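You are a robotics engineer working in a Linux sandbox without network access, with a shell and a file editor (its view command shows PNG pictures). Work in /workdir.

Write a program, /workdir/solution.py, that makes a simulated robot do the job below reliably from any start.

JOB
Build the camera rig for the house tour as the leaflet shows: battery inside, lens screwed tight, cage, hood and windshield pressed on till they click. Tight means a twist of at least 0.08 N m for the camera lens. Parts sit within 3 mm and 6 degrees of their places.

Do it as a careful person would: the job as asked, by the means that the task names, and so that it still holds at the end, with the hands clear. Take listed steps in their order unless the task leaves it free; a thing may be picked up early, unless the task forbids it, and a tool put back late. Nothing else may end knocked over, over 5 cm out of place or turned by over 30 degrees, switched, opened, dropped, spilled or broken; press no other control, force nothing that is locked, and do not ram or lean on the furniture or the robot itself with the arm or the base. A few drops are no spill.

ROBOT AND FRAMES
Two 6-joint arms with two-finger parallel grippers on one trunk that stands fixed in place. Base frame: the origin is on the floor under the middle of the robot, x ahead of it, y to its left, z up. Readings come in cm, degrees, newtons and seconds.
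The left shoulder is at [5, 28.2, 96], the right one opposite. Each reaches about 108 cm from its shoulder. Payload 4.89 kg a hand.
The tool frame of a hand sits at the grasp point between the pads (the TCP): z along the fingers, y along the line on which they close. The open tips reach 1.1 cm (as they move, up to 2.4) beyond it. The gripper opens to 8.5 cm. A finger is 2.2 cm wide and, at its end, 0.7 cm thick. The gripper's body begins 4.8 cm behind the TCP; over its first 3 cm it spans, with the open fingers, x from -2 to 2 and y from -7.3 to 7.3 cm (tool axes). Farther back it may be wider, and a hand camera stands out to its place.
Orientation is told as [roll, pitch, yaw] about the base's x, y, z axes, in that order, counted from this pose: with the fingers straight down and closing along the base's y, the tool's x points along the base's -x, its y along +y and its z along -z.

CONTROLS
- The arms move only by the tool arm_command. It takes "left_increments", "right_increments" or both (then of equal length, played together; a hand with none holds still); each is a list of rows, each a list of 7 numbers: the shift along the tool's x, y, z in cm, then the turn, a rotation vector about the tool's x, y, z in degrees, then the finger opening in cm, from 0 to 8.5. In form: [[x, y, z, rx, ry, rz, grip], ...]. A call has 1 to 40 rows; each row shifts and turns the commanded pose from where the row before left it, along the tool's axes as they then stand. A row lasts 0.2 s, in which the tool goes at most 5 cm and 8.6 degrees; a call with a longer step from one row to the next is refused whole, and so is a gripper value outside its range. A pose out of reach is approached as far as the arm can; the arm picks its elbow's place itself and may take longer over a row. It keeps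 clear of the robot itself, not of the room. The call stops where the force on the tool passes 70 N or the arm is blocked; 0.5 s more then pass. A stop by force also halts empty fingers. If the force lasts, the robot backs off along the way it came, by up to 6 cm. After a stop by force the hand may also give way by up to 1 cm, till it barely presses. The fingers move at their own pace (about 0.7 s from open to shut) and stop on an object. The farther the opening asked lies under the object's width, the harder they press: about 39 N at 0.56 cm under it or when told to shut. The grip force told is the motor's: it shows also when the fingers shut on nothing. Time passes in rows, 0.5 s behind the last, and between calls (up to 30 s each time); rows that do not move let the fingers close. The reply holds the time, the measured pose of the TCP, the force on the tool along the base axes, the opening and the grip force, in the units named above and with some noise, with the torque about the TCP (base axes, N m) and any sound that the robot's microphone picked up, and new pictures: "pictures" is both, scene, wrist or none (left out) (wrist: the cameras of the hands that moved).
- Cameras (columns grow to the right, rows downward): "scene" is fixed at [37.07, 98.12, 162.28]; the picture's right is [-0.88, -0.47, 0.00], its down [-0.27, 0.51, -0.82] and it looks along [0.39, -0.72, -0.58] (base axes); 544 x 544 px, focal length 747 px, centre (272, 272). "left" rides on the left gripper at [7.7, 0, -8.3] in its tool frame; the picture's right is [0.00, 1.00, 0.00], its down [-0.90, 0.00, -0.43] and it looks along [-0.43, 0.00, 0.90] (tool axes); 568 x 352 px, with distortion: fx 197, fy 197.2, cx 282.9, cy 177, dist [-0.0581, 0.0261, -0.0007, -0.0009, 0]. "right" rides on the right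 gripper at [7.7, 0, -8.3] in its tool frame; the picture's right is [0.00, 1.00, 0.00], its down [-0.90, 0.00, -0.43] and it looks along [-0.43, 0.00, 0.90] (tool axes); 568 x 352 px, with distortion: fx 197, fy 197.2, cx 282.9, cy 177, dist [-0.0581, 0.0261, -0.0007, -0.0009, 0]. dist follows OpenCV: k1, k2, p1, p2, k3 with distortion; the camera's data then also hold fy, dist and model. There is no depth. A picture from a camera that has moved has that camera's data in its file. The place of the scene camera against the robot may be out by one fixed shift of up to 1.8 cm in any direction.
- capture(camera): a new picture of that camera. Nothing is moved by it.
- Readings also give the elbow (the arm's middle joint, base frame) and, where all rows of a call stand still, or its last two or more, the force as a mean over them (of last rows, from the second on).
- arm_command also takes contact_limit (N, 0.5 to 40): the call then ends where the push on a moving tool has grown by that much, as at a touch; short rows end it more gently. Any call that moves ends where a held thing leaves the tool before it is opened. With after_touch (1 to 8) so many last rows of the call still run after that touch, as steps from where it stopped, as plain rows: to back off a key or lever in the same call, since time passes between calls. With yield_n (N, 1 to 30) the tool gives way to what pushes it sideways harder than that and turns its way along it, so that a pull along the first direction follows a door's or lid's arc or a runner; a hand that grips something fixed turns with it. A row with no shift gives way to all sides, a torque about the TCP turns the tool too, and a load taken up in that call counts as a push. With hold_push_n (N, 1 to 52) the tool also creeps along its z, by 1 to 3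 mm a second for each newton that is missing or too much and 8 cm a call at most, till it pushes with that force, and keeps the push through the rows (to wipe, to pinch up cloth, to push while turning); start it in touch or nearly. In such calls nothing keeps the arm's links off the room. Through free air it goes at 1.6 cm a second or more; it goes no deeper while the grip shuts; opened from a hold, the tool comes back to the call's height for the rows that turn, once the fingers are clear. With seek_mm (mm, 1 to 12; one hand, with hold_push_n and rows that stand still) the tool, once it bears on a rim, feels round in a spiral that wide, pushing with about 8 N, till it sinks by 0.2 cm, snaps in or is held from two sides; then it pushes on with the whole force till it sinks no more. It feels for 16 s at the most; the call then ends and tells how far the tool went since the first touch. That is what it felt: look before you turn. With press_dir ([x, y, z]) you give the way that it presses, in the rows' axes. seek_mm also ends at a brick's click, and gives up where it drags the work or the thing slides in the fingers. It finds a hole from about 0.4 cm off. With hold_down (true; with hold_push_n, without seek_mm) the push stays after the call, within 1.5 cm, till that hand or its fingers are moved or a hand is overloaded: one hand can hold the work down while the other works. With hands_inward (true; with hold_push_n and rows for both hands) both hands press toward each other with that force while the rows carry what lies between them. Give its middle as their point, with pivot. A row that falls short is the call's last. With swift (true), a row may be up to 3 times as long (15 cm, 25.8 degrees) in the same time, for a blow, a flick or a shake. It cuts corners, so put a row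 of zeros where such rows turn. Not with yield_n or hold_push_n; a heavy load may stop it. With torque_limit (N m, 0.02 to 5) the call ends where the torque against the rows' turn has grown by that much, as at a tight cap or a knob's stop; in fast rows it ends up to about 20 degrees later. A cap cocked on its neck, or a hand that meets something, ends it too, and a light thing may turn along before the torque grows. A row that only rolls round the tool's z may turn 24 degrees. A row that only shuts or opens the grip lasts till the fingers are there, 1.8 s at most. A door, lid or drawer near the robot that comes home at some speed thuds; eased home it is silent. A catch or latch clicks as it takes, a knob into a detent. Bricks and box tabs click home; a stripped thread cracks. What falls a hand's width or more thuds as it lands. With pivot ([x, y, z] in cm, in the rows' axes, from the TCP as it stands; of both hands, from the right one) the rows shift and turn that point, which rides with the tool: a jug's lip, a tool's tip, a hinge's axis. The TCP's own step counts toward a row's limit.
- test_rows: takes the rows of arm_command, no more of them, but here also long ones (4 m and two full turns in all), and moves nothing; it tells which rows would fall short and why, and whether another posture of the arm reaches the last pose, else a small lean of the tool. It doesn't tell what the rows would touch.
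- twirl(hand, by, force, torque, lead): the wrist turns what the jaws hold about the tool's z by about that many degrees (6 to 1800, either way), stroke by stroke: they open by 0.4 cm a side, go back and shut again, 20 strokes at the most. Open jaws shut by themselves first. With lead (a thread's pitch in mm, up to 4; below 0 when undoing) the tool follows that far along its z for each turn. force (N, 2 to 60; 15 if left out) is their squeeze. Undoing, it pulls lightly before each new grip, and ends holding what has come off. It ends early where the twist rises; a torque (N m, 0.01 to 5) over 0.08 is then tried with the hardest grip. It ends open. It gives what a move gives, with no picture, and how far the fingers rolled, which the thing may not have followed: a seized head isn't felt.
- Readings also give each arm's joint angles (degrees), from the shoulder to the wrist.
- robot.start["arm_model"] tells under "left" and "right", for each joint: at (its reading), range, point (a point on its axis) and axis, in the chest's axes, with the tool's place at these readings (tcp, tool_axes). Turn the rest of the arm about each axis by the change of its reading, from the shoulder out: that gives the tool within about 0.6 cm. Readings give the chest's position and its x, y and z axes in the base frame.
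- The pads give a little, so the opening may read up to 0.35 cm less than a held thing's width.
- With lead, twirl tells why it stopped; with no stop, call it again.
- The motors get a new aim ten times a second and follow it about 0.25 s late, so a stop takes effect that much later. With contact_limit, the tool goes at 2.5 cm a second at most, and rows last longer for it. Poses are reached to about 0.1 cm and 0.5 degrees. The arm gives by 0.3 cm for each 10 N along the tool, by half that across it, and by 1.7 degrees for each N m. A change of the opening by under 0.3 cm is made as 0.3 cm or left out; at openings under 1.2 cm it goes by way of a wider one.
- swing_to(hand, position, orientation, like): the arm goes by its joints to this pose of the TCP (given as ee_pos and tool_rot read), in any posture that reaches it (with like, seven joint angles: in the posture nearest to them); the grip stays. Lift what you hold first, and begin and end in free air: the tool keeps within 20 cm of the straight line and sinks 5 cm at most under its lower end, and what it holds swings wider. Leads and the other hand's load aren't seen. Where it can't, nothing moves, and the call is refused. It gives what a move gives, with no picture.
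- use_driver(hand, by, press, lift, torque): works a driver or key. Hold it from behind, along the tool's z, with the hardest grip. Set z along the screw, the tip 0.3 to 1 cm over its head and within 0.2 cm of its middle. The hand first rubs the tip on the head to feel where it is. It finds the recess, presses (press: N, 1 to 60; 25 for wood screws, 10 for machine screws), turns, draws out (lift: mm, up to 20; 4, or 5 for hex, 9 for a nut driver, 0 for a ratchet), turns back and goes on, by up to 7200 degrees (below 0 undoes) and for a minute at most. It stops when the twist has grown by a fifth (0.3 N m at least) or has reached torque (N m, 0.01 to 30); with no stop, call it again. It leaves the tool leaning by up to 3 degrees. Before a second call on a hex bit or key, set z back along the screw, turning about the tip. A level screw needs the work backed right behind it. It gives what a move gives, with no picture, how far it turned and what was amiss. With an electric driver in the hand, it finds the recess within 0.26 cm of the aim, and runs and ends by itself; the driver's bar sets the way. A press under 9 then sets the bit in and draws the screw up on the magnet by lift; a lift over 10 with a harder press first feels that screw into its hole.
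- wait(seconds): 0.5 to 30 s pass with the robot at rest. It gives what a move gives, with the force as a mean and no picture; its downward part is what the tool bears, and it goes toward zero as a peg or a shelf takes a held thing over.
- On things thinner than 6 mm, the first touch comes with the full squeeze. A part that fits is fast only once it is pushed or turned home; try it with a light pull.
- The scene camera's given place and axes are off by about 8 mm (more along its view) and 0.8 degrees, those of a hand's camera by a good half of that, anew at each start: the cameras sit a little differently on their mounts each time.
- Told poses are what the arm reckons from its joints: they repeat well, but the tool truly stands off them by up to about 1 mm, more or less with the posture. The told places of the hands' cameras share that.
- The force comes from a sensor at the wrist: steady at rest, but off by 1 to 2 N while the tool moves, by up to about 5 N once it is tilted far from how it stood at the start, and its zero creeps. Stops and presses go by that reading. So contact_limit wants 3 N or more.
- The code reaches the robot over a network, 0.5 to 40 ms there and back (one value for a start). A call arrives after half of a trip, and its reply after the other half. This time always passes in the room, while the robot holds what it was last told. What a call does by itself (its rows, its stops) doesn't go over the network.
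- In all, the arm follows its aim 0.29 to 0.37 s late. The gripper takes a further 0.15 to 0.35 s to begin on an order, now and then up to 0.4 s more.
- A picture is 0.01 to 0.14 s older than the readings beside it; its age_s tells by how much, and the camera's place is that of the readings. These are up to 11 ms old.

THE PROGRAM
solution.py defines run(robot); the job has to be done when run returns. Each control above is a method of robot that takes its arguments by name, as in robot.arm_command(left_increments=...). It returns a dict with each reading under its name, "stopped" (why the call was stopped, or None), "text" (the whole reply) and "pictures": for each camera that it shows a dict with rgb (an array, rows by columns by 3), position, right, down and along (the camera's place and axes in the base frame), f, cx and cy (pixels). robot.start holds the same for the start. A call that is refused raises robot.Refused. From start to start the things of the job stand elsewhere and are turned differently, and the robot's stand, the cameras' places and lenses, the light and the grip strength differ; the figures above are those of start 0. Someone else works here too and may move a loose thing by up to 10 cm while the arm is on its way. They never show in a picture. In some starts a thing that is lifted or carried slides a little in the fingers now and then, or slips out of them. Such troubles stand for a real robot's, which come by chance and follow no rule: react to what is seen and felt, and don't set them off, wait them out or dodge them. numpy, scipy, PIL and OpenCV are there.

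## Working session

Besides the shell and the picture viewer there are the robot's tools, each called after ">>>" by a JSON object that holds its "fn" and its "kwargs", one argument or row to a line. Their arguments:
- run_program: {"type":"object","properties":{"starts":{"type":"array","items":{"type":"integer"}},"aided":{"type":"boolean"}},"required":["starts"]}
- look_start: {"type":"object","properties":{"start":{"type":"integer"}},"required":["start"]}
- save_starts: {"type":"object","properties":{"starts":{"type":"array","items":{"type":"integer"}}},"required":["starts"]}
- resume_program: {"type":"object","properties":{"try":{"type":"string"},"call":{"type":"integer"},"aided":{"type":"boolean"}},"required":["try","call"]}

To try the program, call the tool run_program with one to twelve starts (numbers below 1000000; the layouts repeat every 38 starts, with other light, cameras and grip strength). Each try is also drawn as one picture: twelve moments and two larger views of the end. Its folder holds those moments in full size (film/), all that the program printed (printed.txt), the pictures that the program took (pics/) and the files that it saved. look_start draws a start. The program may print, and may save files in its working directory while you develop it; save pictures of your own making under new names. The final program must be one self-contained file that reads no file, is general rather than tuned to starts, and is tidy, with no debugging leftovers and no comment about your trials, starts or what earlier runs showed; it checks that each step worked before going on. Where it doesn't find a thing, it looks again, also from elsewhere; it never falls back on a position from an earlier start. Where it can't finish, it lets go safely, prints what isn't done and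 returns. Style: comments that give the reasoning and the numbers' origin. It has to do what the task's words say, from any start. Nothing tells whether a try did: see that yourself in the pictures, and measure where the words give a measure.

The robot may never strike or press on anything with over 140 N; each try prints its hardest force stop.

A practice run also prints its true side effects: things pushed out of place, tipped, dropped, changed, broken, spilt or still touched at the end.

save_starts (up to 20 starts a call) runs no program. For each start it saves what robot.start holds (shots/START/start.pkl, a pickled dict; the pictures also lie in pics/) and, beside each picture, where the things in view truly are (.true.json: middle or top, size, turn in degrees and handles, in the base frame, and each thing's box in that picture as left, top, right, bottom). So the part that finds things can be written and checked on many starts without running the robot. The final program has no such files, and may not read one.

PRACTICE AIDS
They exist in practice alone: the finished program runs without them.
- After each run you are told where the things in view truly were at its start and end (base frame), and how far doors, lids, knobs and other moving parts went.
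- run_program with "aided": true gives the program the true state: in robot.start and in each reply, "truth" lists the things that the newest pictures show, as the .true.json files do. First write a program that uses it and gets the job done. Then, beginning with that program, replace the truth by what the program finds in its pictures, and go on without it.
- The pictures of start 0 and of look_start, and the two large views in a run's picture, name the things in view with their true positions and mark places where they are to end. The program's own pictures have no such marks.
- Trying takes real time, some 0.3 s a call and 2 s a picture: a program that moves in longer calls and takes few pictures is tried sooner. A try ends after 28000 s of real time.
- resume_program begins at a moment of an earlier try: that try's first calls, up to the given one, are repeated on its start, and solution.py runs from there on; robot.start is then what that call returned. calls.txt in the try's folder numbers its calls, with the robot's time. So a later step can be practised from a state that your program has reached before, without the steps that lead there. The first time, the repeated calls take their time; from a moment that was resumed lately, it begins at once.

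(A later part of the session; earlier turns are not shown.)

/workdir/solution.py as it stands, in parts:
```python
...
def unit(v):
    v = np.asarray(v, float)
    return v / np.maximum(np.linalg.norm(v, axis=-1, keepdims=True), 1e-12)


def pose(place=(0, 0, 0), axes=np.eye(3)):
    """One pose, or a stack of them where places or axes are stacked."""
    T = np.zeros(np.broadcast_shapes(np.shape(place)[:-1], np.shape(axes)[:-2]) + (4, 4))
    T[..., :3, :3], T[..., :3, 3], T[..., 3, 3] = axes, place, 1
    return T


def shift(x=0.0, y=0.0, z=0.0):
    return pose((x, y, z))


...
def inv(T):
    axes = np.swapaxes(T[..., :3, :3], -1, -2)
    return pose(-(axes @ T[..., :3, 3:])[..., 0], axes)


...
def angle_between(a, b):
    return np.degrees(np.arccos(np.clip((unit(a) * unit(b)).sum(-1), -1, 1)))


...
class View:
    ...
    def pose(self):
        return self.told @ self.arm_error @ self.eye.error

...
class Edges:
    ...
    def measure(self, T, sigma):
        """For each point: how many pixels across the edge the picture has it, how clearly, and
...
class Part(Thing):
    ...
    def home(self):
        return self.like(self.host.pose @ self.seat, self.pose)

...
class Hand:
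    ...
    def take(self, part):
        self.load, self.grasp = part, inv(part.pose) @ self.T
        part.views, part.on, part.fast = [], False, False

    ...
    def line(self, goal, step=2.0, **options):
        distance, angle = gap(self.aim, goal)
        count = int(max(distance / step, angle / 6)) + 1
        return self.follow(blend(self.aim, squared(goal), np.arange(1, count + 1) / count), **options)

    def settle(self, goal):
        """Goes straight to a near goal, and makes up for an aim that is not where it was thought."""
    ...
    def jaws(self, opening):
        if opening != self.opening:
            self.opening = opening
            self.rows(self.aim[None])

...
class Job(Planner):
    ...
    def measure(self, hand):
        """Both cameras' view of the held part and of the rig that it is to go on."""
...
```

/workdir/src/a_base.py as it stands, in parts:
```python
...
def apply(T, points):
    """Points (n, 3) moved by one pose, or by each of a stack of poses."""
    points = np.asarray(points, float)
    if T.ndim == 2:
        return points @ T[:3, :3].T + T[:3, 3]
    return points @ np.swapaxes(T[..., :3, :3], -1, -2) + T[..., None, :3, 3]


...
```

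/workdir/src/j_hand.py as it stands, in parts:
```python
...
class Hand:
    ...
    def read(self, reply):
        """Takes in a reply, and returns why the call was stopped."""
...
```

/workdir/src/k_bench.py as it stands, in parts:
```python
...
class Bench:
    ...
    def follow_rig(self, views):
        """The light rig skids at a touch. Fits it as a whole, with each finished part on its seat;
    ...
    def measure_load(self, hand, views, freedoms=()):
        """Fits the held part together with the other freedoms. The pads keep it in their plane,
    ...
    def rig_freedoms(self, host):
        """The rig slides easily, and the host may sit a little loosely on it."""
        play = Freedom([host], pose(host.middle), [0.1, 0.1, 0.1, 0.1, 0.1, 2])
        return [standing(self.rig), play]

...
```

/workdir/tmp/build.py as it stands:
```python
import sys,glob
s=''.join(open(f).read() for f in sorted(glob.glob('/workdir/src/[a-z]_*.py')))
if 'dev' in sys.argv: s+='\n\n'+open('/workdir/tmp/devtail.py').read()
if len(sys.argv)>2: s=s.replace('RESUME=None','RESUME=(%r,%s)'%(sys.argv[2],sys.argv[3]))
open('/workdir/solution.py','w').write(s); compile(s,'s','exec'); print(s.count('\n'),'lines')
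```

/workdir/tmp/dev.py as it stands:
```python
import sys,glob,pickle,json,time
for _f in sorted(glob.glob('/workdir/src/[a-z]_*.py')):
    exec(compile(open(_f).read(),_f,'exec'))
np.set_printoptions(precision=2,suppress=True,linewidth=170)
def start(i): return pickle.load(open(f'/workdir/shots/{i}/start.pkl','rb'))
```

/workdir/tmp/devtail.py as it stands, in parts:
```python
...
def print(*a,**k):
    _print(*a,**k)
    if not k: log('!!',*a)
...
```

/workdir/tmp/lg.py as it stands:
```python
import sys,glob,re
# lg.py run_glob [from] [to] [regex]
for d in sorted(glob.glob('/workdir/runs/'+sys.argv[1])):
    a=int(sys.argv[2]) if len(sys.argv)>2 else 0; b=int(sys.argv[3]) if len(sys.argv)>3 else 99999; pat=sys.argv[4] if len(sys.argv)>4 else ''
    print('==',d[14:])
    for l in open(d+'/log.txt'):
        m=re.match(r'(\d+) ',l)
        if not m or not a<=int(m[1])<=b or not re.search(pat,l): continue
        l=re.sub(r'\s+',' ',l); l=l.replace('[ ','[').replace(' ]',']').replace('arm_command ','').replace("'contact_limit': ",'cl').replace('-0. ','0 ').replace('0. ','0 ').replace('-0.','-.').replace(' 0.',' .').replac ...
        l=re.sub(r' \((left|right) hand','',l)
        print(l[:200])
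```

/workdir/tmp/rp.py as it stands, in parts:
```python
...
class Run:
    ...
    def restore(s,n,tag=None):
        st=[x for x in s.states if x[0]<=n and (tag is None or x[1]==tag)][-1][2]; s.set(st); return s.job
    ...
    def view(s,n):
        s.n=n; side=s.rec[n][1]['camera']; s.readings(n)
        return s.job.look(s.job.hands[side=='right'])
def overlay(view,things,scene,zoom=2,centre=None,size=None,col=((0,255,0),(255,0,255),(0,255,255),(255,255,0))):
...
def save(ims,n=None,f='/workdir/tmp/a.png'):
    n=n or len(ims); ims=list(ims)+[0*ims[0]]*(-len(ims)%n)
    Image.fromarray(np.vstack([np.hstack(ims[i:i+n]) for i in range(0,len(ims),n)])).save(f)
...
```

>>> {"fn": "resume_program", "kwargs": {
  "try": "037_start37",
  "call": 364
}}

```text
start 37: the program ran to its end; ended at 878 s after 23 calls; force stops 0; side effects: none; picture: runs/039_start37/film.png
truly, at the start (base frame, cm): tripod grip middle [73.0, 7.4, 79.0], turned -45.0 degrees; battery pack middle [74.3, 30.7, 77.9], turned 47.0 degrees; video camera middle [65.7, 40.5, 76.6], turned 126.0 degrees; video light middle [92.4, -19.4, 78.0], turned -155.0 degrees; light filter middle [73.5, -33.5, 77.4], turned -95.0 degrees; microphone middle [97.5, -38.7, 75.1], turned 90.0 degrees; camera cage middle [91.3, 42.1, 77.1], turned -127.0 degrees; camera lens middle [67.2, -37.3, 75.9], turned 177.0 degrees; lens hood middle [72.4, -26.3, 75.8], turned 6.0 degrees; foam windshield middle [84.5, -32.4, 77.6], turned -6.0 degrees; parts board middle [78.1, 34.9, 75.0], turned -78.0 degrees; parts board middle [81.2, -26.6, 75.2], turned -95.0 degrees
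truly, at the end (base frame, cm): tripod grip middle [79.0, 1.4, 79.0], turned -90.0 degrees; video camera middle [76.7, 1.4, 89.0], turned -90.0 degrees; video light middle [76.7, -5.5, 89.4], turned -90.0 degrees; light filter middle [75.7, -5.5, 91.4], turned 90.0 degrees; microphone middle [76.9, 8.1, 90.3], turned 64.0 degrees; camera cage middle [76.9, 1.4, 85.4], turned -90.0 degrees; camera lens middle [73.8, 1.4, 89.6], turned -90.0 degrees; lens hood middle [71.9, 1.4, 89.6], turned -90.0 degrees; foam windshield middle [78.2, 7.6, 96.1], turned 163.0 degrees; parts board middle [78.1, 34.9, 75.0], turned -78.0 degrees; leaflet middle [109.7, 8.7, 87.3], turned -91.0 degrees; parts board middle [81.2, -26.6, 75.2], turned -94.0 degrees
eased [-0.06 -0.08  6.15  0.42  0.05 90.03] w 3.36 pinch 0.2 [0.4, 0.2, -0.3]
4 [-0.06 -0.08  6.15  0.42  0.05 90.03] w 4.03 pinch 0.2 [0.7, 0.1, -0.4]
4.8 [-0.06 -0.08  6.15  0.42  0.05 90.03] w 4.83 pinch 0.0 [0.6, 0.4, -0.3]
6.5 [-0.06 -0.08  6.15  0.42  0.05 90.03] w 6.55 pinch 0.0 [0.4, 0.0, -0.3]
8.5 [-0.06 -0.08  6.15  0.42  0.05 90.03] w 8.50 pinch 0.0 [0.5, 0.1, -0.4]
up [-0.06 -0.1  10.1   0.26  0.04 90.03] w 8.50 pinch 0.1 [0.0, 0.8, -0.1]
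calls 23 26s cpu 0s
```

```bash
cd /workdir && python - <<'E'
import glob,numpy as np
from PIL import Image
f=sorted(glob.glob('runs/039_start37/pics/*.png')); print(len(f))
L=[np.array(Image.open(x).convert('RGB'))[0:300,160:420] for x in f if 'left' in x]; R=[np.array(Image.open(x).convert('RGB'))[100:352,155:415] for x in f if 'right' in x]
Image.fromarray(np.vstack([np.hstack(L),np.hstack(R)])).save('tmp/a.png')
E
```

```text
12
```

View /workdir/tmp/a.png

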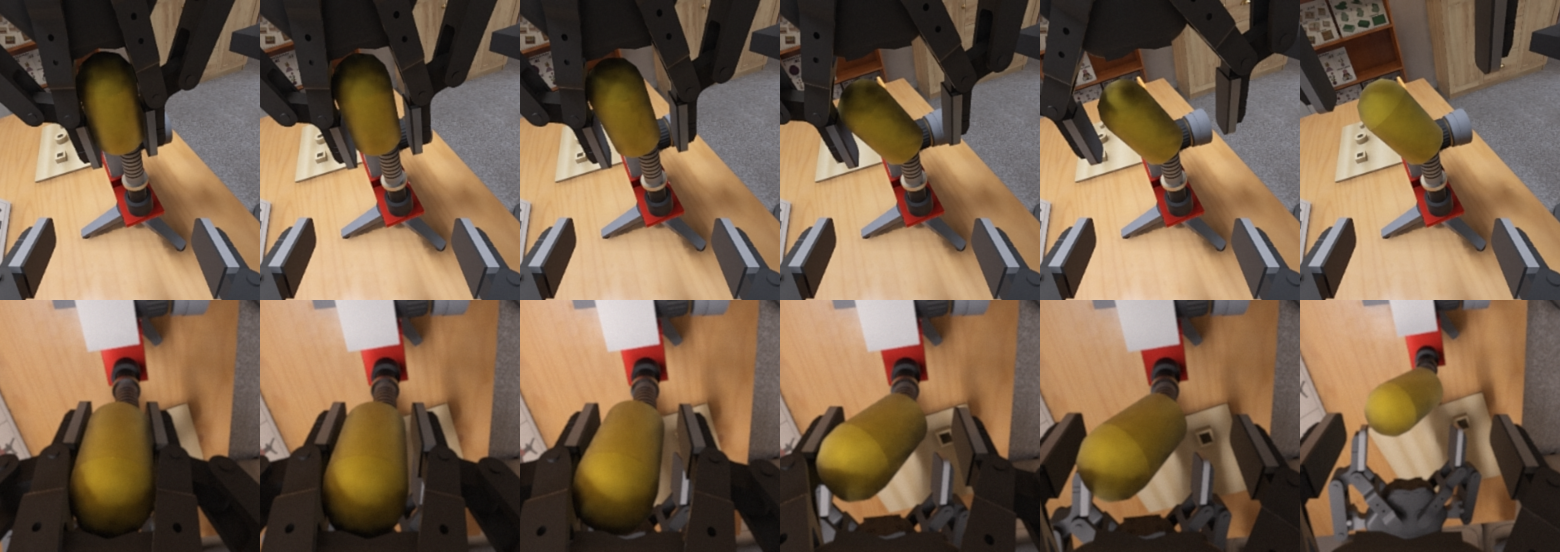

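```bash
cd /workdir && python tmp/build.py dev 035_start5 107 && cat >> solution.py <<'E'

def _run(robot):
    job=Job(robot); L,h=job.hands; w=job.parts[9]; mic=job.parts[8]
    Hand.empty=property(lambda s:False)
    seat=inv(mic.pose)@w.home
    def over(z,n=(0,0)):
        y=unit(h.T[:3,1]*[1,1,0]); x=np.cross(y,Z)
        return pose(n[0]*x+n[1]*y)@mic.pose@seat@shift(0,0,z)@h.grasp
    def meas():
        try: job.measure(h)
        except Trouble as e: print(e)
        d=w.pose[:3,3]-w.home[:3,3]; y=unit(h.T[:3,1]*[1,1,0]); x=np.cross(y,Z)
        return '(%.2f %.2f %.2f t%.1f s%.2f p%.1f)'%(d@x,d@y,d[2],angle_between(w.pose[:3,2],Z),LAST['windshield'],h.pinch)
    z0=h.grasp[2,3]
    for o,n in ((3.15,(0,0)),(3.15,(.1,0)),(3.15,(0,.1)),(3.15,(-.2,0)),(3.15,(0,-.2)),(3.0,(0,0)),(2.7,(0,0)),(3.0,(.1,0)),(3.0,(0,.1)),(2.3,(0,0))):
        h.settle(over(4.3)); a=meas(); h.jaws(o); b=meas(); h.settle(over(4.3,n))
        s=h.line(over(3.2,n),0.13,contact_limit=4); c=meas()
        print(o,n,a,b,'->',c,'hand %.2f'%(h.grasp[2,3]-z0),bool(s))
        if h.grasp[2,3]-z0<-0.2:
            h.jaws(3.55); l,h.load=h.load,None; h.line(shift(z=z0-h.grasp[2,3])@h.aim,0.3); h.take(l)
        h.jaws(2.3); meas(); h.line(shift(z=4.4-w.height)@h.aim,0.3)
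E
```

```text
2465 lines
```

>>> {"fn": "resume_program", "kwargs": {
  "try": "035_start5",
  "call": 432
}}

```text
start 5: the program ran to its end; ended at 1204 s after 142 calls; force stops 0; side effects: none; picture: runs/040_start5/film.png
truly, at the start (base frame, cm): tripod grip middle [78.5, -5.3, 79.0], turned -6.0 degrees; battery pack middle [76.0, 19.0, 77.9], turned 15.0 degrees; video camera middle [65.3, 11.0, 76.3], turned 56.0 degrees; video light middle [96.4, -44.0, 77.2], turned 105.0 degrees; light filter middle [73.9, -43.0, 77.4], turned -90.0 degrees; microphone middle [75.5, -34.9, 78.8], turned -66.0 degrees; camera cage middle [92.7, 21.3, 77.4], turned 113.0 degrees; camera lens middle [95.0, -29.6, 75.9], turned -38.0 degrees; lens hood middle [66.4, -31.1, 75.0], turned -57.0 degrees; foam windshield middle [88.4, -18.8, 75.7], turned 10.0 degrees; parts board middle [81.0, -35.5, 75.2], turned -90.0 degrees; parts board middle [81.0, 21.5, 75.0], turned -90.0 degrees
truly, at the end (base frame, cm): tripod grip middle [78.9, -0.7, 79.0], turned -91.0 degrees; video camera middle [76.6, -0.6, 89.0], turned -91.0 degrees; video light middle [76.5, -7.6, 89.4], turned -91.0 degrees; light filter middle [75.5, -7.6, 91.4], turned 89.0 degrees; microphone middle [76.9, 6.0, 90.3], turned -95.0 degrees; camera cage middle [76.8, -0.7, 85.4], turned -91.0 degrees; camera lens middle [73.7, -0.6, 89.6], turned 89.0 degrees; lens hood middle [71.8, -0.6, 89.6], turned -91.0 degrees; foam windshield middle [76.8, 6.0, 93.4], turned -19.0 degrees; parts board middle [81.0, 21.5, 75.0], turned -90.0 degrees; leaflet middle [109.0, -7.0, 87.3], turned -90.0 degrees
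n as they should be
3.15 (0, 0.1) (0.01 -0.06 4.32 t0.7 s0.40 p2.5) (1.98 -0.01 5.86 t4.7 s0.43 p0.0) -> (-0.08 -0.03 3.15 t0.9 s0.29 p0.0) hand -0.48 False
the windshield and the microphone are not seen as they should be
3.15 (-0.2, 0) (2.20 0.07 6.31 t16.4 s0.35 p0.0) (2.35 -0.13 6.34 t18.0 s0.31 p0.0) -> (-0.14 -0.13 1.71 t0.5 s0.45 p0.0) hand 1.47 False
the windshield and the microphone are not seen as they should be
the windshield and the microphone are not seen as they should be
3.15 (0, -0.2) (-0.24 -0.14 2.39 t6.5 s0.44 p0.1) (-0.09 -0.05 0.12 t0.3 s0.73 p0.0) -> (-0.03 -0.05 3.23 t1.4 s0.34 p0.1) hand 7.13 False
the windshield and the microphone are not seen as they should be
the windshield and the microphone are not seen as they should be
the windshield and the microphone are not seen as they should be
the windshield and the microphone are not seen as they should be
3.0 (0, 0) (-0.19 -0.18 2.28 t6.4 s0.45 p0.1) (0.02 -0.14 0.02 t0.6 s0.77 p0.0) -> (-0.06 -0.12 3.25 t4.6 s0.44 p0.0) hand 13.72 False
the windshield and the microphone are not seen as they should be
the windshield and the microphone are not seen as they should be
the windshield and the microphone are not seen as they should be
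2.7 (0, 0) (1.48 -0.14 5.52 t9.8 s0.42 p0.1) (1.40 -0.29 6.03 t0.6 s0.50 p0.0) -> (-0.00 -0.02 3.28 t2.1 s0.38 p0.1) hand 11.80 False
the windshield and the microphone are not seen as they should be
the windshield and the microphone are not seen as they should be
the windshield and the microphone are not seen as they should be
the windshield and the microphone are not seen as they should be
3.0 (0.1, 0) (1.31 -0.09 4.28 t9.5 s0.42 p0.0) (1.99 -0.12 6.46 t5.6 s0.49 p0.0) -> (-0.21 -0.11 2.41 t6.6 s0.42 p0.0) hand 10.52 False
the windshield and the microphone are not seen as they should be
the windshield and the microphone are not seen as they should be
the windshield and the microphone are not seen as they should be
the windshield and the microphone are not seen as they should be
3.0 (0, 0.1) (3.05 -0.13 5.51 t21.3 s0.45 p0.1) (3.09 -0.10 5.67 t22.8 s0.48 p0.1) -> (0.08 -0.02 0.45 t2.7 s0.56 p0.2) hand 16.96 False
the windshield and the microphone are not seen as they should be
the windshield and the microphone are not seen as they should be
the windshield and the microphone are not seen as they should be
2.3 (0, 0) (-0.64 -0.15 1.82 t8.2 s0.37 p0.1) (-0.08 -0.10 0.03 t0.7 s0.53 p0.1) -> (-0.10 -0.10 0.63 t1.2 s0.34 p0.1) hand 24.07 False
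calls 142 189s cpu 50s
```

```bash
cd /workdir && head -8 runs/040_start5/printed.txt; python - <<'E'
import glob,numpy as np
from PIL import Image
f=sorted(glob.glob('runs/040_start5/pics/*.png'))[:24]
L=[np.array(Image.open(x).convert('RGB'))[20:300,180:400] for x in f if 'left' in x]; R=[np.array(Image.open(x).convert('RGB'))[130:352,175:395] for x in f if 'right' in x]
Image.fromarray(np.vstack([np.hstack(L[:7]),np.hstack(R[:7]),np.hstack(L[5:12]),np.hstack(R[5:12])])).save('tmp/a.png')
E
```

```text
3.15 (0, 0) (0.06 0.16 4.27 t1.1 s0.51 p3.1) (-0.00 0.11 3.37 t0.4 s0.58 p0.5) -> (-0.09 0.06 3.23 t3.1 s0.63 p0.7) hand 0.77 False
3.15 (0.1, 0) (0.02 0.06 4.81 t2.8 s0.49 p4.5) (0.06 0.01 3.31 t1.5 s0.69 p0.1) -> (0.01 0.07 3.31 t0.5 s0.63 p0.3) hand 1.70 False
the windshield and the microphone are not seen as they should be
the windshield and the microphone are not seen as they should be
3.15 (0, 0.1) (0.01 -0.06 4.32 t0.7 s0.40 p2.5) (1.98 -0.01 5.86 t4.7 s0.43 p0.0) -> (-0.08 -0.03 3.15 t0.9 s0.29 p0.0) hand -0.48 False
the windshield and the microphone are not seen as they should be
3.15 (-0.2, 0) (2.20 0.07 6.31 t16.4 s0.35 p0.0) (2.35 -0.13 6.34 t18.0 s0.31 p0.0) -> (-0.14 -0.13 1.71 t0.5 s0.45 p0.0) hand 1.47 False
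the windshield and the microphone are not seen as they should be
```

View /workdir/tmp/a.png

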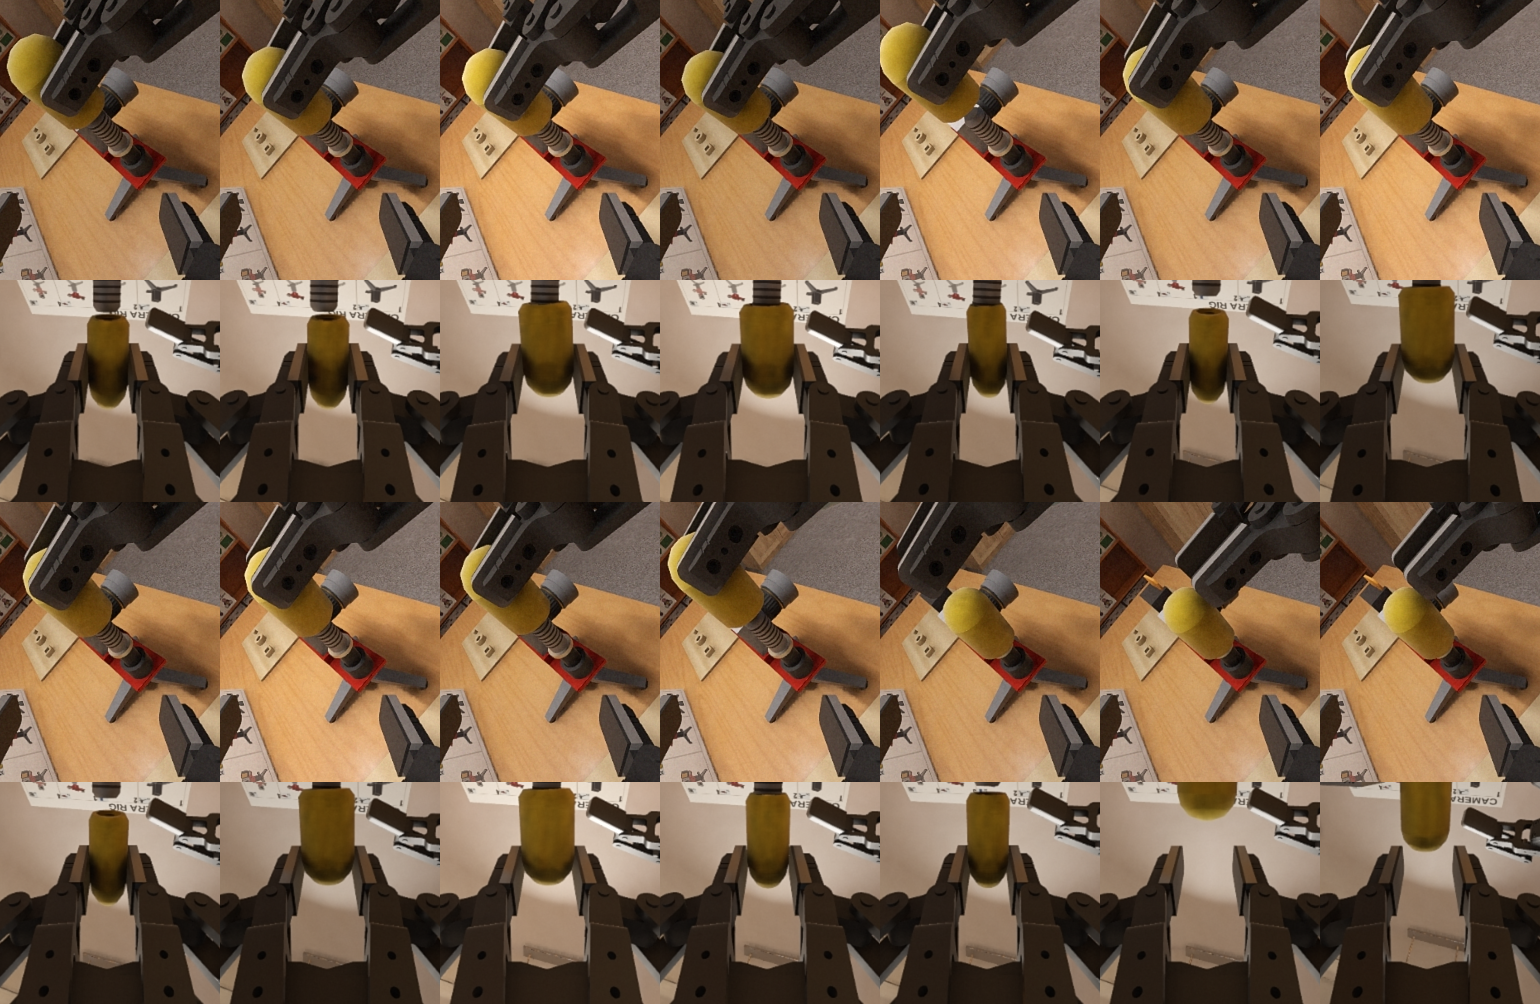

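```bash
cd /workdir && cat src/b_shape.py; sed -n 80,160p src/g_fit.py
```

```text
# ----------------------------------------------------------------------------------------------
# Solids: what a thing should look like from a given eye point
# ----------------------------------------------------------------------------------------------

(BLACK, GREY, PALE, METAL, RED, BLUE, GLASS, GREEN, ORANGE, YELLOW, PANEL, PAPER, BOARD, TABLE,
 ROOM) = range(15)              # paints; ROOM stands for all that lies round the table


def spread_on_sphere(count):
    """Unit vectors on a Fibonacci spiral."""
    z, a = 1 - (2 * np.arange(count) + 1) / count, 2.399963 * np.arange(count)
    return np.c_[np.sqrt(1 - z * z) * np.cos(a), np.sqrt(1 - z * z) * np.sin(a), z]


DIRECTIONS = spread_on_sphere(150)      # about 17 degrees apart


class Block:
    """A convex solid, given by its corners."""

    def __init__(self, corners, paint):
        self.corners, self.paint = np.array(corners, float), paint
        hull = ConvexHull(self.corners)
        self.planes = np.unique(hull.equations.round(7), axis=0)
        on = np.abs(self.corners @ self.planes[:, :3].T + self.planes[:, 3]) < 1e-5
        self.edges = [(self.corners[i], self.corners[j])
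                      for i, j in itertools.combinations(hull.vertices, 2)
                      if (on[i] & on[j]).sum() >= 2]


class Turned:
    """A solid turned about an axis along z; its profile is a list of (radius, z)."""

    def __init__(self, profile, paint, centre=(0, 0)):
        self.profile, self.paint, self.centre = np.array(profile, float), paint, centre


def span(size):
    return (-size / 2, size / 2) if np.isscalar(size) else size


def box(x, y, z, paint):
    """Each extent is a (from, to) pair, or a size about zero."""
    return Block(list(itertools.product(span(x), span(y), span(z))), paint)


def walls(outer, inner, z, paint, centre=(0, 0)):
    """The four walls of a rectangular socket; outer and inner are sizes along x and y."""
    (a, b), (c, d), (x, y) = np.array(outer) / 2, np.array(inner) / 2, centre
    return [box(np.add(x, xs), np.add(y, ys), z, paint) for xs, ys in (
        ((-a, a), (d, b)), ((-a, a), (-b, -d)), ((c, a), (-d, d)), ((-a, -c), (-d, d)))]


class Shape:
    """A union of solids that can be hit by rays and tells where its edges are seen."""

    SPACING = 0.237     # between the points on an edge: 2 to 4 pixels at the usual distances

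    def __init__(self, solids):
        self.blocks = [s for s in solids if isinstance(s, Block)]
        self.turned = [s for s in solids if isinstance(s, Turned)]
        most = max([len(b.planes) for b in self.blocks], default=1)
        self.planes = np.array([np.resize(b.planes, (most, 4)) for b in self.blocks])
        self.planes = self.planes.reshape(-1, most, 4)
        self.cones = np.array([[*s.centre, *a, *(b - a)] for s in self.turned
                               for a, b in zip(s.profile, s.profile[1:])]).reshape(-1, 6)
        self.paints = np.array([b.paint for b in self.blocks]
                               + [s.paint for s in self.turned for _ in s.profile[1:]])
        points, tangents = [], []
        for a, b in (edge for block in self.blocks for edge in block.edges):
            share = self.shares(np.linalg.norm(b - a))
            points.append(a + share[:, None] * (b - a))
            tangents.append(np.tile(unit(b - a), (len(share), 1)))
        for s in self.turned:
            for radius, z in np.unique(s.profile[s.profile[:, 0] > 0], axis=0):
                a = 2 * np.pi * self.shares(2 * np.pi * radius)
                points.append(np.c_[radius * np.cos(a), radius * np.sin(a), 0 * a] + [*s.centre, z])
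                tangents.append(np.c_[-np.sin(a), np.cos(a), 0 * a])
        self.points, self.tangents = np.vstack(points), np.vstack(tangents)
        self.sides = np.array([[cx, cy, r + s * dr, z + s * dz, dr, dz]
                               for cx, cy, r, z, dr, dz in self.cones if abs(dz) > 0.05
                               for s in self.shares(np.hypot(dr, dz))]).reshape(-1, 6)
        self.hull = self.points[ConvexHull(self.points).vertices]
        self.low, self.high = self.points.min(0), self.points.max(0)
        self.middle = (self.low + self.high) / 2
        self.radius = np.linalg.norm(self.points - self.middle, axis=1).max() + 0.1

    def shares(self, length):
        count = int(length / self.SPACING) + 1
        return (np.arange(count) + 0.5) / count

    def cast(self, eye, rays):
        """For unit rays from the eye: distance to the first surface, its normal, its paint."""
        depth, normal = np.full(len(rays), np.inf), np.zeros((len(rays), 3))
        paint = np.full(len(rays), -1)
        toward = self.middle - eye
        near = np.flatnonzero(toward @ toward - (rays @ toward) ** 2 < self.radius ** 2)
        rays, each = rays[near], np.arange(len(near))
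        if len(near) and self.blocks:
            slope = (rays @ self.planes[..., :3].reshape(-1, 3).T + 1e-12).reshape(
                len(rays), *self.planes.shape[:2])
            t = -(self.planes[..., :3] @ eye + self.planes[..., 3]) / slope
            entering = np.where(slope < 0, t, -np.inf)
            first = entering.max(2)
            first[(first > np.where(slope > 0, t, np.inf).min(2)) | (first < 0)] = np.inf
            which = first.argmin(1)
            depth[near], paint[near] = first[each, which], self.paints[which]
            normal[near] = self.planes[which, entering[each, which].argmax(1), :3]
        if len(near) and len(self.cones):
            cx, cy, r, z, dr, dz = self.cones.T
            climb = rays[:, 2:] + 1e-9
            u, v = rays[:, :1] / climb, rays[:, 1:2] / climb
            ax, ay = eye[0] - cx + u * (z - eye[2]), eye[1] - cy + v * (z - eye[2])
            a = (u * u + v * v) * dz * dz - dr * dr + 1e-12
            b = (ax * u + ay * v) * dz - r * dr
            with np.errstate(invalid="ignore"):
                root = np.sqrt(b * b - a * (ax * ax + ay * ay - r * r))
            s = np.stack([(-b - root) / a, (-b + root) / a])
            t = (z + s * dz - eye[2]) / climb
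            t = np.where((s >= 0) & (s <= 1) & (t > 0), t, np.inf).min(0)
            which = t.argmin(1)
            won = t[each, which] < depth[near]
            t, which, near = t[each, which][won], which[won], near[won]
            outward = unit(eye[:2] + t[:, None] * rays[won, :2] - self.cones[which, :2])
            n = unit(np.c_[outward * dz[which, None], -dr[which]])
            normal[near] = -n * np.sign((n * rays[won]).sum(1, keepdims=True))
            depth[near], paint[near] = t, self.paints[len(self.blocks) + which]
        paint[np.isinf(depth)] = -1
        return depth, normal, paint

    def contours(self, eye):
        """Points and tangents where the turned solids curve out of sight."""
        cx, cy, r, z, dr, dz = self.sides.T
        ex, ey = eye[0] - cx, eye[1] - cy
        with np.errstate(invalid="ignore"):
            half = np.arccos((r + (eye[2] - z) * dr / dz) / (np.hypot(ex, ey) + 1e-9))
        a = np.arctan2(ey, ex) + np.stack([half, -half])
        points = np.stack([cx + r * np.cos(a), cy + r * np.sin(a), z + 0 * a], -1)
        tangents = unit(np.stack([dr * np.cos(a), dr * np.sin(a), dz + 0 * a], -1))
        return points.reshape(-1, 3), tangents.reshape(-1, 3)

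    def outline(self, eye, step=1):
        """The edge points that the eye sees, the direction across each edge, and the paints
        (-1: whatever lies behind) and normals on its two sides.

        A ray just to either side of a point tells whether something hides it, and whether it
        is an edge at all or only a seam between two solids."""
        points, tangents = (np.vstack(pair) for pair in
                            zip((self.points, self.tangents), self.contours(eye)))
        index = np.flatnonzero(~np.isnan(points[:, 0]))[::step]
        points, tangents = points[index], tangents[index]
        distance = np.linalg.norm(points - eye, axis=1)
        across = np.cross(tangents, unit(points - eye))
        end_on = np.linalg.norm(across, axis=1) < 0.3
        across = unit(across)
        rays = unit(np.vstack([points - 0.003 * across, points + 0.003 * across]) - eye)
        depth, normal, paint = (np.reshape(v, (2, len(points), *v.shape[1:]))
                                for v in self.cast(eye, rays))
        depth = np.minimum(depth - distance, 9.0)
        real = ((paint[0] != paint[1]) | (np.abs(depth[0] - depth[1]) > 0.3)
                | ((normal[0] * normal[1]).sum(1) < 0.75))
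        seen = real & ~end_on & (np.abs(depth.min(0)) < 0.3) & (depth.max(0) > -0.08)
        return points[seen], across[seen], paint[:, seen], normal[:, seen]


    def faces(self):
        """As seen from each of the DIRECTIONS: evenly spread points on the visible surface, their
        paints, and the area of the silhouette. The first few points are evenly spread too."""
        spots = 2 * ((np.arange(1500)[:, None] * [0.7548777, 0.5698403]) % 1) - 1   # R2 sequence
        points, paints, areas = [], [], []
        for F in frame(self.middle, DIRECTIONS, X):
            reach = np.abs(apply(inv(F), self.points)[:, :2]).max(0)
            eye = apply(F, 10 * self.radius * Z)
            rays = unit(apply(F, np.c_[spots * reach * 1.1, np.zeros(len(spots))]) - eye)
            depth, _, paint = self.cast(eye, rays)
            hits = np.resize(np.flatnonzero(paint >= 0), 400)
            points.append(eye + depth[hits, None] * rays[hits])
            paints.append(paint[hits])
            areas.append(np.mean(paint >= 0) * 4.84 * reach.prod())
        return np.array(points, np.float32), np.array(paints), np.array(areas)
                           for k in (-1, 0, 1)], 0)
        gradient = 2 * ndimage.gaussian_filter1d(profile, 1.2, 1, order=1)
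        level = ndimage.gaussian_filter1d(profile, 3, 1)
        change = np.linalg.norm(gradient, axis=2)
        # An edge hardly counts where its tone goes against a clear expectation, as does that of
        # a thin rim's other side.
        agrees = (unit(gradient / (level + 0.06) @ TONES) @ unit(self.change)[..., None])[..., 0]
        sure = np.clip(np.linalg.norm(self.change, axis=1, keepdims=True) / 2 - 0.5, 0, 1)
        trust = 1 - sure * np.clip(0.5 - 1.5 * agrees, 0, 0.9)
        contrast = change / (level.mean(2) + 0.1)
        # Of the steepest places take the nearest one that is clear; grain stays under 0.015.
        peak = (change[:, 1:-1] > change[:, :-2]) & (change[:, 1:-1] >= change[:, 2:])
        merit = peak * (trust * np.minimum(contrast, 0.12)
                        * np.exp(-0.5 * (offsets / sigma) ** 2))[:, 1:-1]
        k, each = merit.argmax(1) + 1, np.arange(len(points))
        before, top, after = (change[each, k + i] for i in (-1, 0, 1))
        between = np.clip(0.5 * (before - after) / np.minimum(before - 2 * top + after, -1e-9), -1, 1)
        clear = np.clip((contrast[each, k] - 0.015) / 0.08, 0, 1) * trust[each, k] * (merit.max(1) > 0)
        return points, offsets[k] + 0.5 * between, clear, (normal[..., None] * slope).sum(1)


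def lever(pivot, points, slope):
    """How the pixels follow a small move along and about the axes of the pivot."""
    slope = slope @ pivot[:3, :3]
    return np.c_[slope, np.radians(np.cross(apply(inv(pivot), points), slope))]


def fit(views, freedoms, scene, sigmas=(3, 2.5, 2, 1.7, 1.4, 1.2, 1, 0.8, 0.8), arm_error=0.05, calibrate=False):
    """Gauss-Newton on the edges, which are looked for within ever fewer pixels (sigmas).

    Each picture's own place may be off by arm_error cm. With calibrate, the cameras' seats on
    their mounts are found too, for which the finger pads in each picture serve as marks.
    Returns for each thing the share of its edges that the pictures show where they should be."""
    things = list(dict.fromkeys(thing for f in freedoms for thing in f.things))
    eyes = list(dict.fromkeys(view.eye for view in views)) if calibrate else []
    unknowns = freedoms + views + eyes
    column = {unknown: 6 * i + np.arange(6) for i, unknown in enumerate(unknowns)}
    spread = np.concatenate([f.sigma for f in freedoms]
                            + [[arm_error] * 3 + [2 * arm_error] * 3] * len(views)
                            + [[1.0] * 6] * len(eyes))
    for view in views:
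        view.arm_error = np.eye(4)
    for turn_number, sigma in enumerate(sigmas):
        if turn_number % 3 == 0:
            seen = [(thing, None, Edges(view, thing.shape, thing.pose, view.robot_bulk,
                                        [t for t in scene if t is not thing]))
                    for view in views for thing in things]
            seen += [(None, T, Edges(view, PAD_SHAPE, T, PAD_ROOT.at(T), []))
                     for view in views if calibrate for T in view.pads]
        so_far = np.concatenate([f.moved for f in freedoms] + [
            np.r_[E[:3, 3], turn_vector(E)]
            for E in [view.arm_error for view in views] + [eye.error for eye in eyes]])
        H, b = np.diag(spread ** -2.0), -so_far / spread ** 2
        found = {thing: [] for thing in things}
        for thing, T, edges in seen:
            if len(edges.points) < 4:
                continue
            view = edges.view
            points, off, clear, slope = edges.measure(thing.pose if thing else T, sigma)
            levers = {f: lever(f.pivot, points, slope) for f in freedoms if thing in f.things}
            if thing:
                levers[view] = -lever(view.pose, points, slope)
                found[thing].append(np.minimum(2 * clear, 1) * (np.abs(off) < 1))
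            if calibrate:
                levers[view.eye] = -lever(view.pose, points, slope)
            J, at = np.hstack(list(levers.values())), np.concatenate([column[u] for u in levers])
            weight = clear / (1 + (off / (0.6 * sigma)) ** 2) * (1.0 if thing else 0.15)
            H[np.ix_(at, at)] += J.T @ (J * weight[:, None])
            b[at] += J.T @ (weight * off)
        step = np.linalg.solve(H, b)
        for f in freedoms:
            f.move(step[column[f]])
        for view in views:
            view.arm_error = view.arm_error @ small_move(step[column[view]])
        for eye in eyes:
            eye.error = eye.error @ small_move(step[column[eye]])
    return {thing: np.concatenate(shares + [np.zeros(5)]).mean() for thing, shares in found.items()}
```

```bash
cd /workdir && cat > tmp/t53.py <<'E'
exec(open('/workdir/tmp/rp.py').read())
class Squashed:
    def __init__(self, shape, matrix): self.round, self.M, self.back = shape, matrix, np.linalg.inv(matrix)
    def __getattr__(self, name): return getattr(self.round, name)
    def outline(self, eye, step=1):
        points, across, paints, normals = self.round.outline(eye @ self.back, step)
        return points @ self.M, unit(across @ self.back), paints, unit(normals @ self.back)
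ims=[]
for run,ns in (('035_start5',(104,107,264,267)),('037_start37',(355,358)),('037_start30',(487,))):
    R=Run(run)
    for n in ns:
        for share,bulge in ((1,1),(0.72,1),(0.72,1.06),(0.72,1.12),(0.76,1.06),(0.68,1.06)):
            J=R.restore(n); vs=[R.view(n-1),R.view(n)]; h=[h for h in J.hands if h.load][0]; w=h.load; w.pose=h.T@inv(h.grasp)
            a=unit(h.grasp[:3,1]*[1,1,0]); b=np.cross(a,Z); sh=w.shape
            w.shape=Squashed(sh,np.eye(3)+(share-1)*np.outer(a,a)+(bulge-1)*np.outer(b,b))
            J.follow_rig(vs); s=J.measure_load(h,vs,J.rig_freedoms(w.host))
            d=w.pose[:3,3]-w.home[:3,3]; y=unit(h.T[:3,1]*[1,1,0]); x=np.cross(y,Z)
            print(run,n,share,bulge,'%.2f %.2f'%(s[w],s[w.host]),'(%.2f %.2f %.2f t%.1f)'%(d@x,d@y,d[2],angle_between(w.pose[:3,2],Z)))
            if (share,bulge)==(0.72,1.06) and n in (107,267,358,487): ims+=[overlay(v,[w],J.scene,3,apply(w.pose,1.5*Z),380) for v in vs]
            w.shape=sh
save(ims,4)
E
python tmp/t53.py
```

```text
035_start5 104 1 1 0.65 0.81 (-0.15 -0.10 6.92 t1.3)
035_start5 104 0.72 1 0.87 0.81 (-0.24 0.07 6.94 t1.2)
035_start5 104 0.72 1.06 0.86 0.81 (-0.19 0.07 6.95 t0.8)
035_start5 104 0.72 1.12 0.76 0.81 (-0.20 0.07 6.95 t0.8)
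035_start5 104 0.76 1.06 0.79 0.82 (-0.17 0.05 6.96 t0.6)
035_start5 104 0.68 1.06 0.75 0.80 (-0.18 0.01 6.94 t0.8)
035_start5 107 1 1 0.69 0.82 (0.03 0.01 4.29 t1.1)
035_start5 107 0.72 1 0.78 0.82 (0.02 0.15 4.28 t0.7)
035_start5 107 0.72 1.06 0.76 0.81 (-0.04 0.13 4.28 t1.5)
035_start5 107 0.72 1.12 0.73 0.81 (-0.11 0.13 4.27 t0.9)
035_start5 107 0.76 1.06 0.73 0.81 (-0.02 0.14 4.29 t1.4)
035_start5 107 0.68 1.06 0.66 0.81 (-0.01 0.07 4.28 t1.1)
035_start5 264 1 1 0.63 0.81 (-0.03 0.08 7.23 t4.6)
035_start5 264 0.72 1 0.78 0.81 (-0.03 0.08 7.02 t1.5)
035_start5 264 0.72 1.06 0.68 0.81 (-0.09 0.10 6.97 t1.5)
035_start5 264 0.72 1.12 0.58 0.81 (-0.18 0.10 6.92 t1.2)
035_start5 264 0.76 1.06 0.66 0.81 (0.04 0.09 7.06 t1.1)
035_start5 264 0.68 1.06 0.62 0.81 (-0.34 0.05 7.01 t6.7)
035_start5 267 1 1 0.56 0.88 (0.07 0.01 4.29 t4.4)
035_start5 267 0.72 1 0.74 0.87 (-0.03 -0.03 4.14 t2.3)
035_start5 267 0.72 1.06 0.71 0.86 (-0.02 0.14 3.92 t2.6)
035_start5 267 0.72 1.12 0.60 0.87 (-0.15 0.10 3.76 t1.8)
035_start5 267 0.76 1.06 0.76 0.87 (0.05 0.12 4.04 t2.7)
035_start5 267 0.68 1.06 0.67 0.87 (0.03 -0.00 4.06 t2.0)
037_start37 355 1 1 0.47 0.77 (-0.25 0.22 7.06 t1.0)
037_start37 355 0.72 1 0.67 0.77 (-0.16 -0.10 7.02 t2.6)
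037_start37 355 0.72 1.06 0.61 0.76 (-0.08 -0.10 7.07 t3.3)
037_start37 355 0.72 1.12 0.65 0.76 (-0.00 -0.11 7.12 t4.3)
037_start37 355 0.76 1.06 0.60 0.76 (-0.13 -0.11 7.11 t2.6)
037_start37 355 0.68 1.06 0.62 0.76 (-0.03 -0.02 7.07 t4.5)
037_start37 358 1 1 0.52 0.78 (-0.02 0.17 4.35 t0.3)
037_start37 358 0.72 1 0.49 0.78 (0.02 -0.06 4.33 t2.8)
037_start37 358 0.72 1.06 0.51 0.79 (0.07 -0.11 4.39 t2.9)
037_start37 358 0.72 1.12 0.50 0.78 (-0.08 -0.03 4.39 t2.1)
037_start37 358 0.76 1.06 0.53 0.77 (0.03 -0.11 4.39 t2.1)
037_start37 358 0.68 1.06 0.52 0.79 (0.09 -0.04 4.38 t2.2)Traceback (most recent call last):
  File "/workdir/tmp/t53.py", line 13, in <module>
    J=R.restore(n); vs=[R.view(n-1),R.view(n)]; h=[h for h in J.hands if h.load][0]; w=h.load; w.pose=h.T@inv(h.grasp)
                                    ~~~~~~^^^
  File "<string>", line 34, in view
KeyError: 'camera'
```

```bash
cd /workdir && sed -i "s/,('037_start30',(487,))/,('037_start30',(caps(Run('037_start30'),478,487)[-1],))/; s/((1,1),(0.72,1),(0.72,1.06),(0.72,1.12),(0.76,1.06),(0.68,1.06))/((0.72,1),(0.74,1),(0.72,0.97))/; s/==(0.72,1.06) and n in (107,267,358,487)/==(0.72,1) and n>105 and n not in (264,355)/" tmp/t53.py && python tmp/t53.py; python tmp/lg.py '037_start30' 476 515 | cut -c1-170
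```

```text
035_start5 104 0.72 1 0.87 0.81 (-0.24 0.07 6.94 t1.2)
035_start5 104 0.74 1 0.82 0.82 (-0.15 0.08 6.94 t0.3)
035_start5 104 0.72 0.97 0.84 0.81 (-0.22 0.08 6.93 t1.5)
035_start5 107 0.72 1 0.78 0.82 (0.02 0.15 4.28 t0.7)
035_start5 107 0.74 1 0.81 0.82 (0.03 0.15 4.28 t0.8)
035_start5 107 0.72 0.97 0.75 0.82 (0.06 0.16 4.28 t0.7)
035_start5 264 0.72 1 0.78 0.81 (-0.03 0.08 7.02 t1.5)
035_start5 264 0.74 1 0.83 0.81 (-0.02 0.09 7.02 t1.6)
035_start5 264 0.72 0.97 0.73 0.81 (0.10 0.06 6.96 t1.7)
035_start5 267 0.72 1 0.74 0.87 (-0.03 -0.03 4.14 t2.3)
035_start5 267 0.74 1 0.81 0.88 (-0.03 0.01 4.12 t2.2)
035_start5 267 0.72 0.97 0.79 0.87 (0.15 0.11 3.94 t5.7)
037_start37 355 0.72 1 0.67 0.77 (-0.16 -0.10 7.02 t2.6)
037_start37 355 0.74 1 0.63 0.77 (-0.17 -0.11 7.03 t2.7)
037_start37 355 0.72 0.97 0.63 0.77 (-0.26 -0.10 7.00 t2.1)
037_start37 358 0.72 1 0.49 0.78 (0.02 -0.06 4.33 t2.8)
037_start37 358 0.74 1 0.49 0.77 (0.02 -0.11 4.34 t2.1)
037_start37 358 0.72 0.97 0.46 0.78 (-0.03 -0.01 4.34 t2.0)
037_start30 486 0.72 1 0.82 0.74 (-0.05 0.03 4.20 t1.8)
037_start30 486 0.74 1 0.73 0.73 (-0.05 0.03 4.22 t2.1)
037_start30 486 0.72 0.97 0.80 0.73 (-0.05 0.03 4.18 t1.7)
== 037_start30
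476 > r {} [1.1, -1.5, 1.2] [row 1): the held thing left the tool; the commanded pose is now the measured one] 
476 closed windshield 2.4 
477 plan windshield right held final 1161s 
483 load [-.01 .24 .09 3.7 -.33 .03] .40 host [-.03 .01 -.06 0 .01 .08] .78 rel [-.08 .25 6.99 3.97 -.42 .] 
486 load [-.01 -.15 .11 -12.32 -3.18 .39] .38 host [-.03 -.01 -.06 .01 0 .01] .73 rel [-.07 -.18 4.43 -12.09 -3.01 .] 
487 !! Looking again, since the windshield and the microphone are not seen as they should be. 
506 SEATED battery 
506 SEATED cage 
506 SEATED camera [.05 .02 -.07 .18 -.09 .15] .82 g1.2 [.12 .06 -.11 .97 -.57 .99] .82 g1.2 
506 SEATED lens 
506 SEATED hood 
506 SEATED light [.01 .01 -.01 .01 -.05 -.08] .69 g0.7 [.06 .04 -.03 .42 -.97 -.65] .72 g0.7 
506 SEATED filter [.01 -.02 .01 .01 0 -.03] .76 g1.0 [.04 -.09 .06 -.87 .38 -.16] .77 g1.1 
506 SEATED microphone [.01 .01 -.02 -.09 .04 -.] .74 g0.5 [-.02 -.08 -.04 -.95 .29 .] .74 g0.5 
506 plan windshield right held final 1236s 
512 load [-.06 .11 -.14 8.24 3.3 -.1] .64 host [.01 -.01 -.04 -.04 -.02 .01] .75 rel [.15 -.06 6.84 7.95 3.36 -.] 
```

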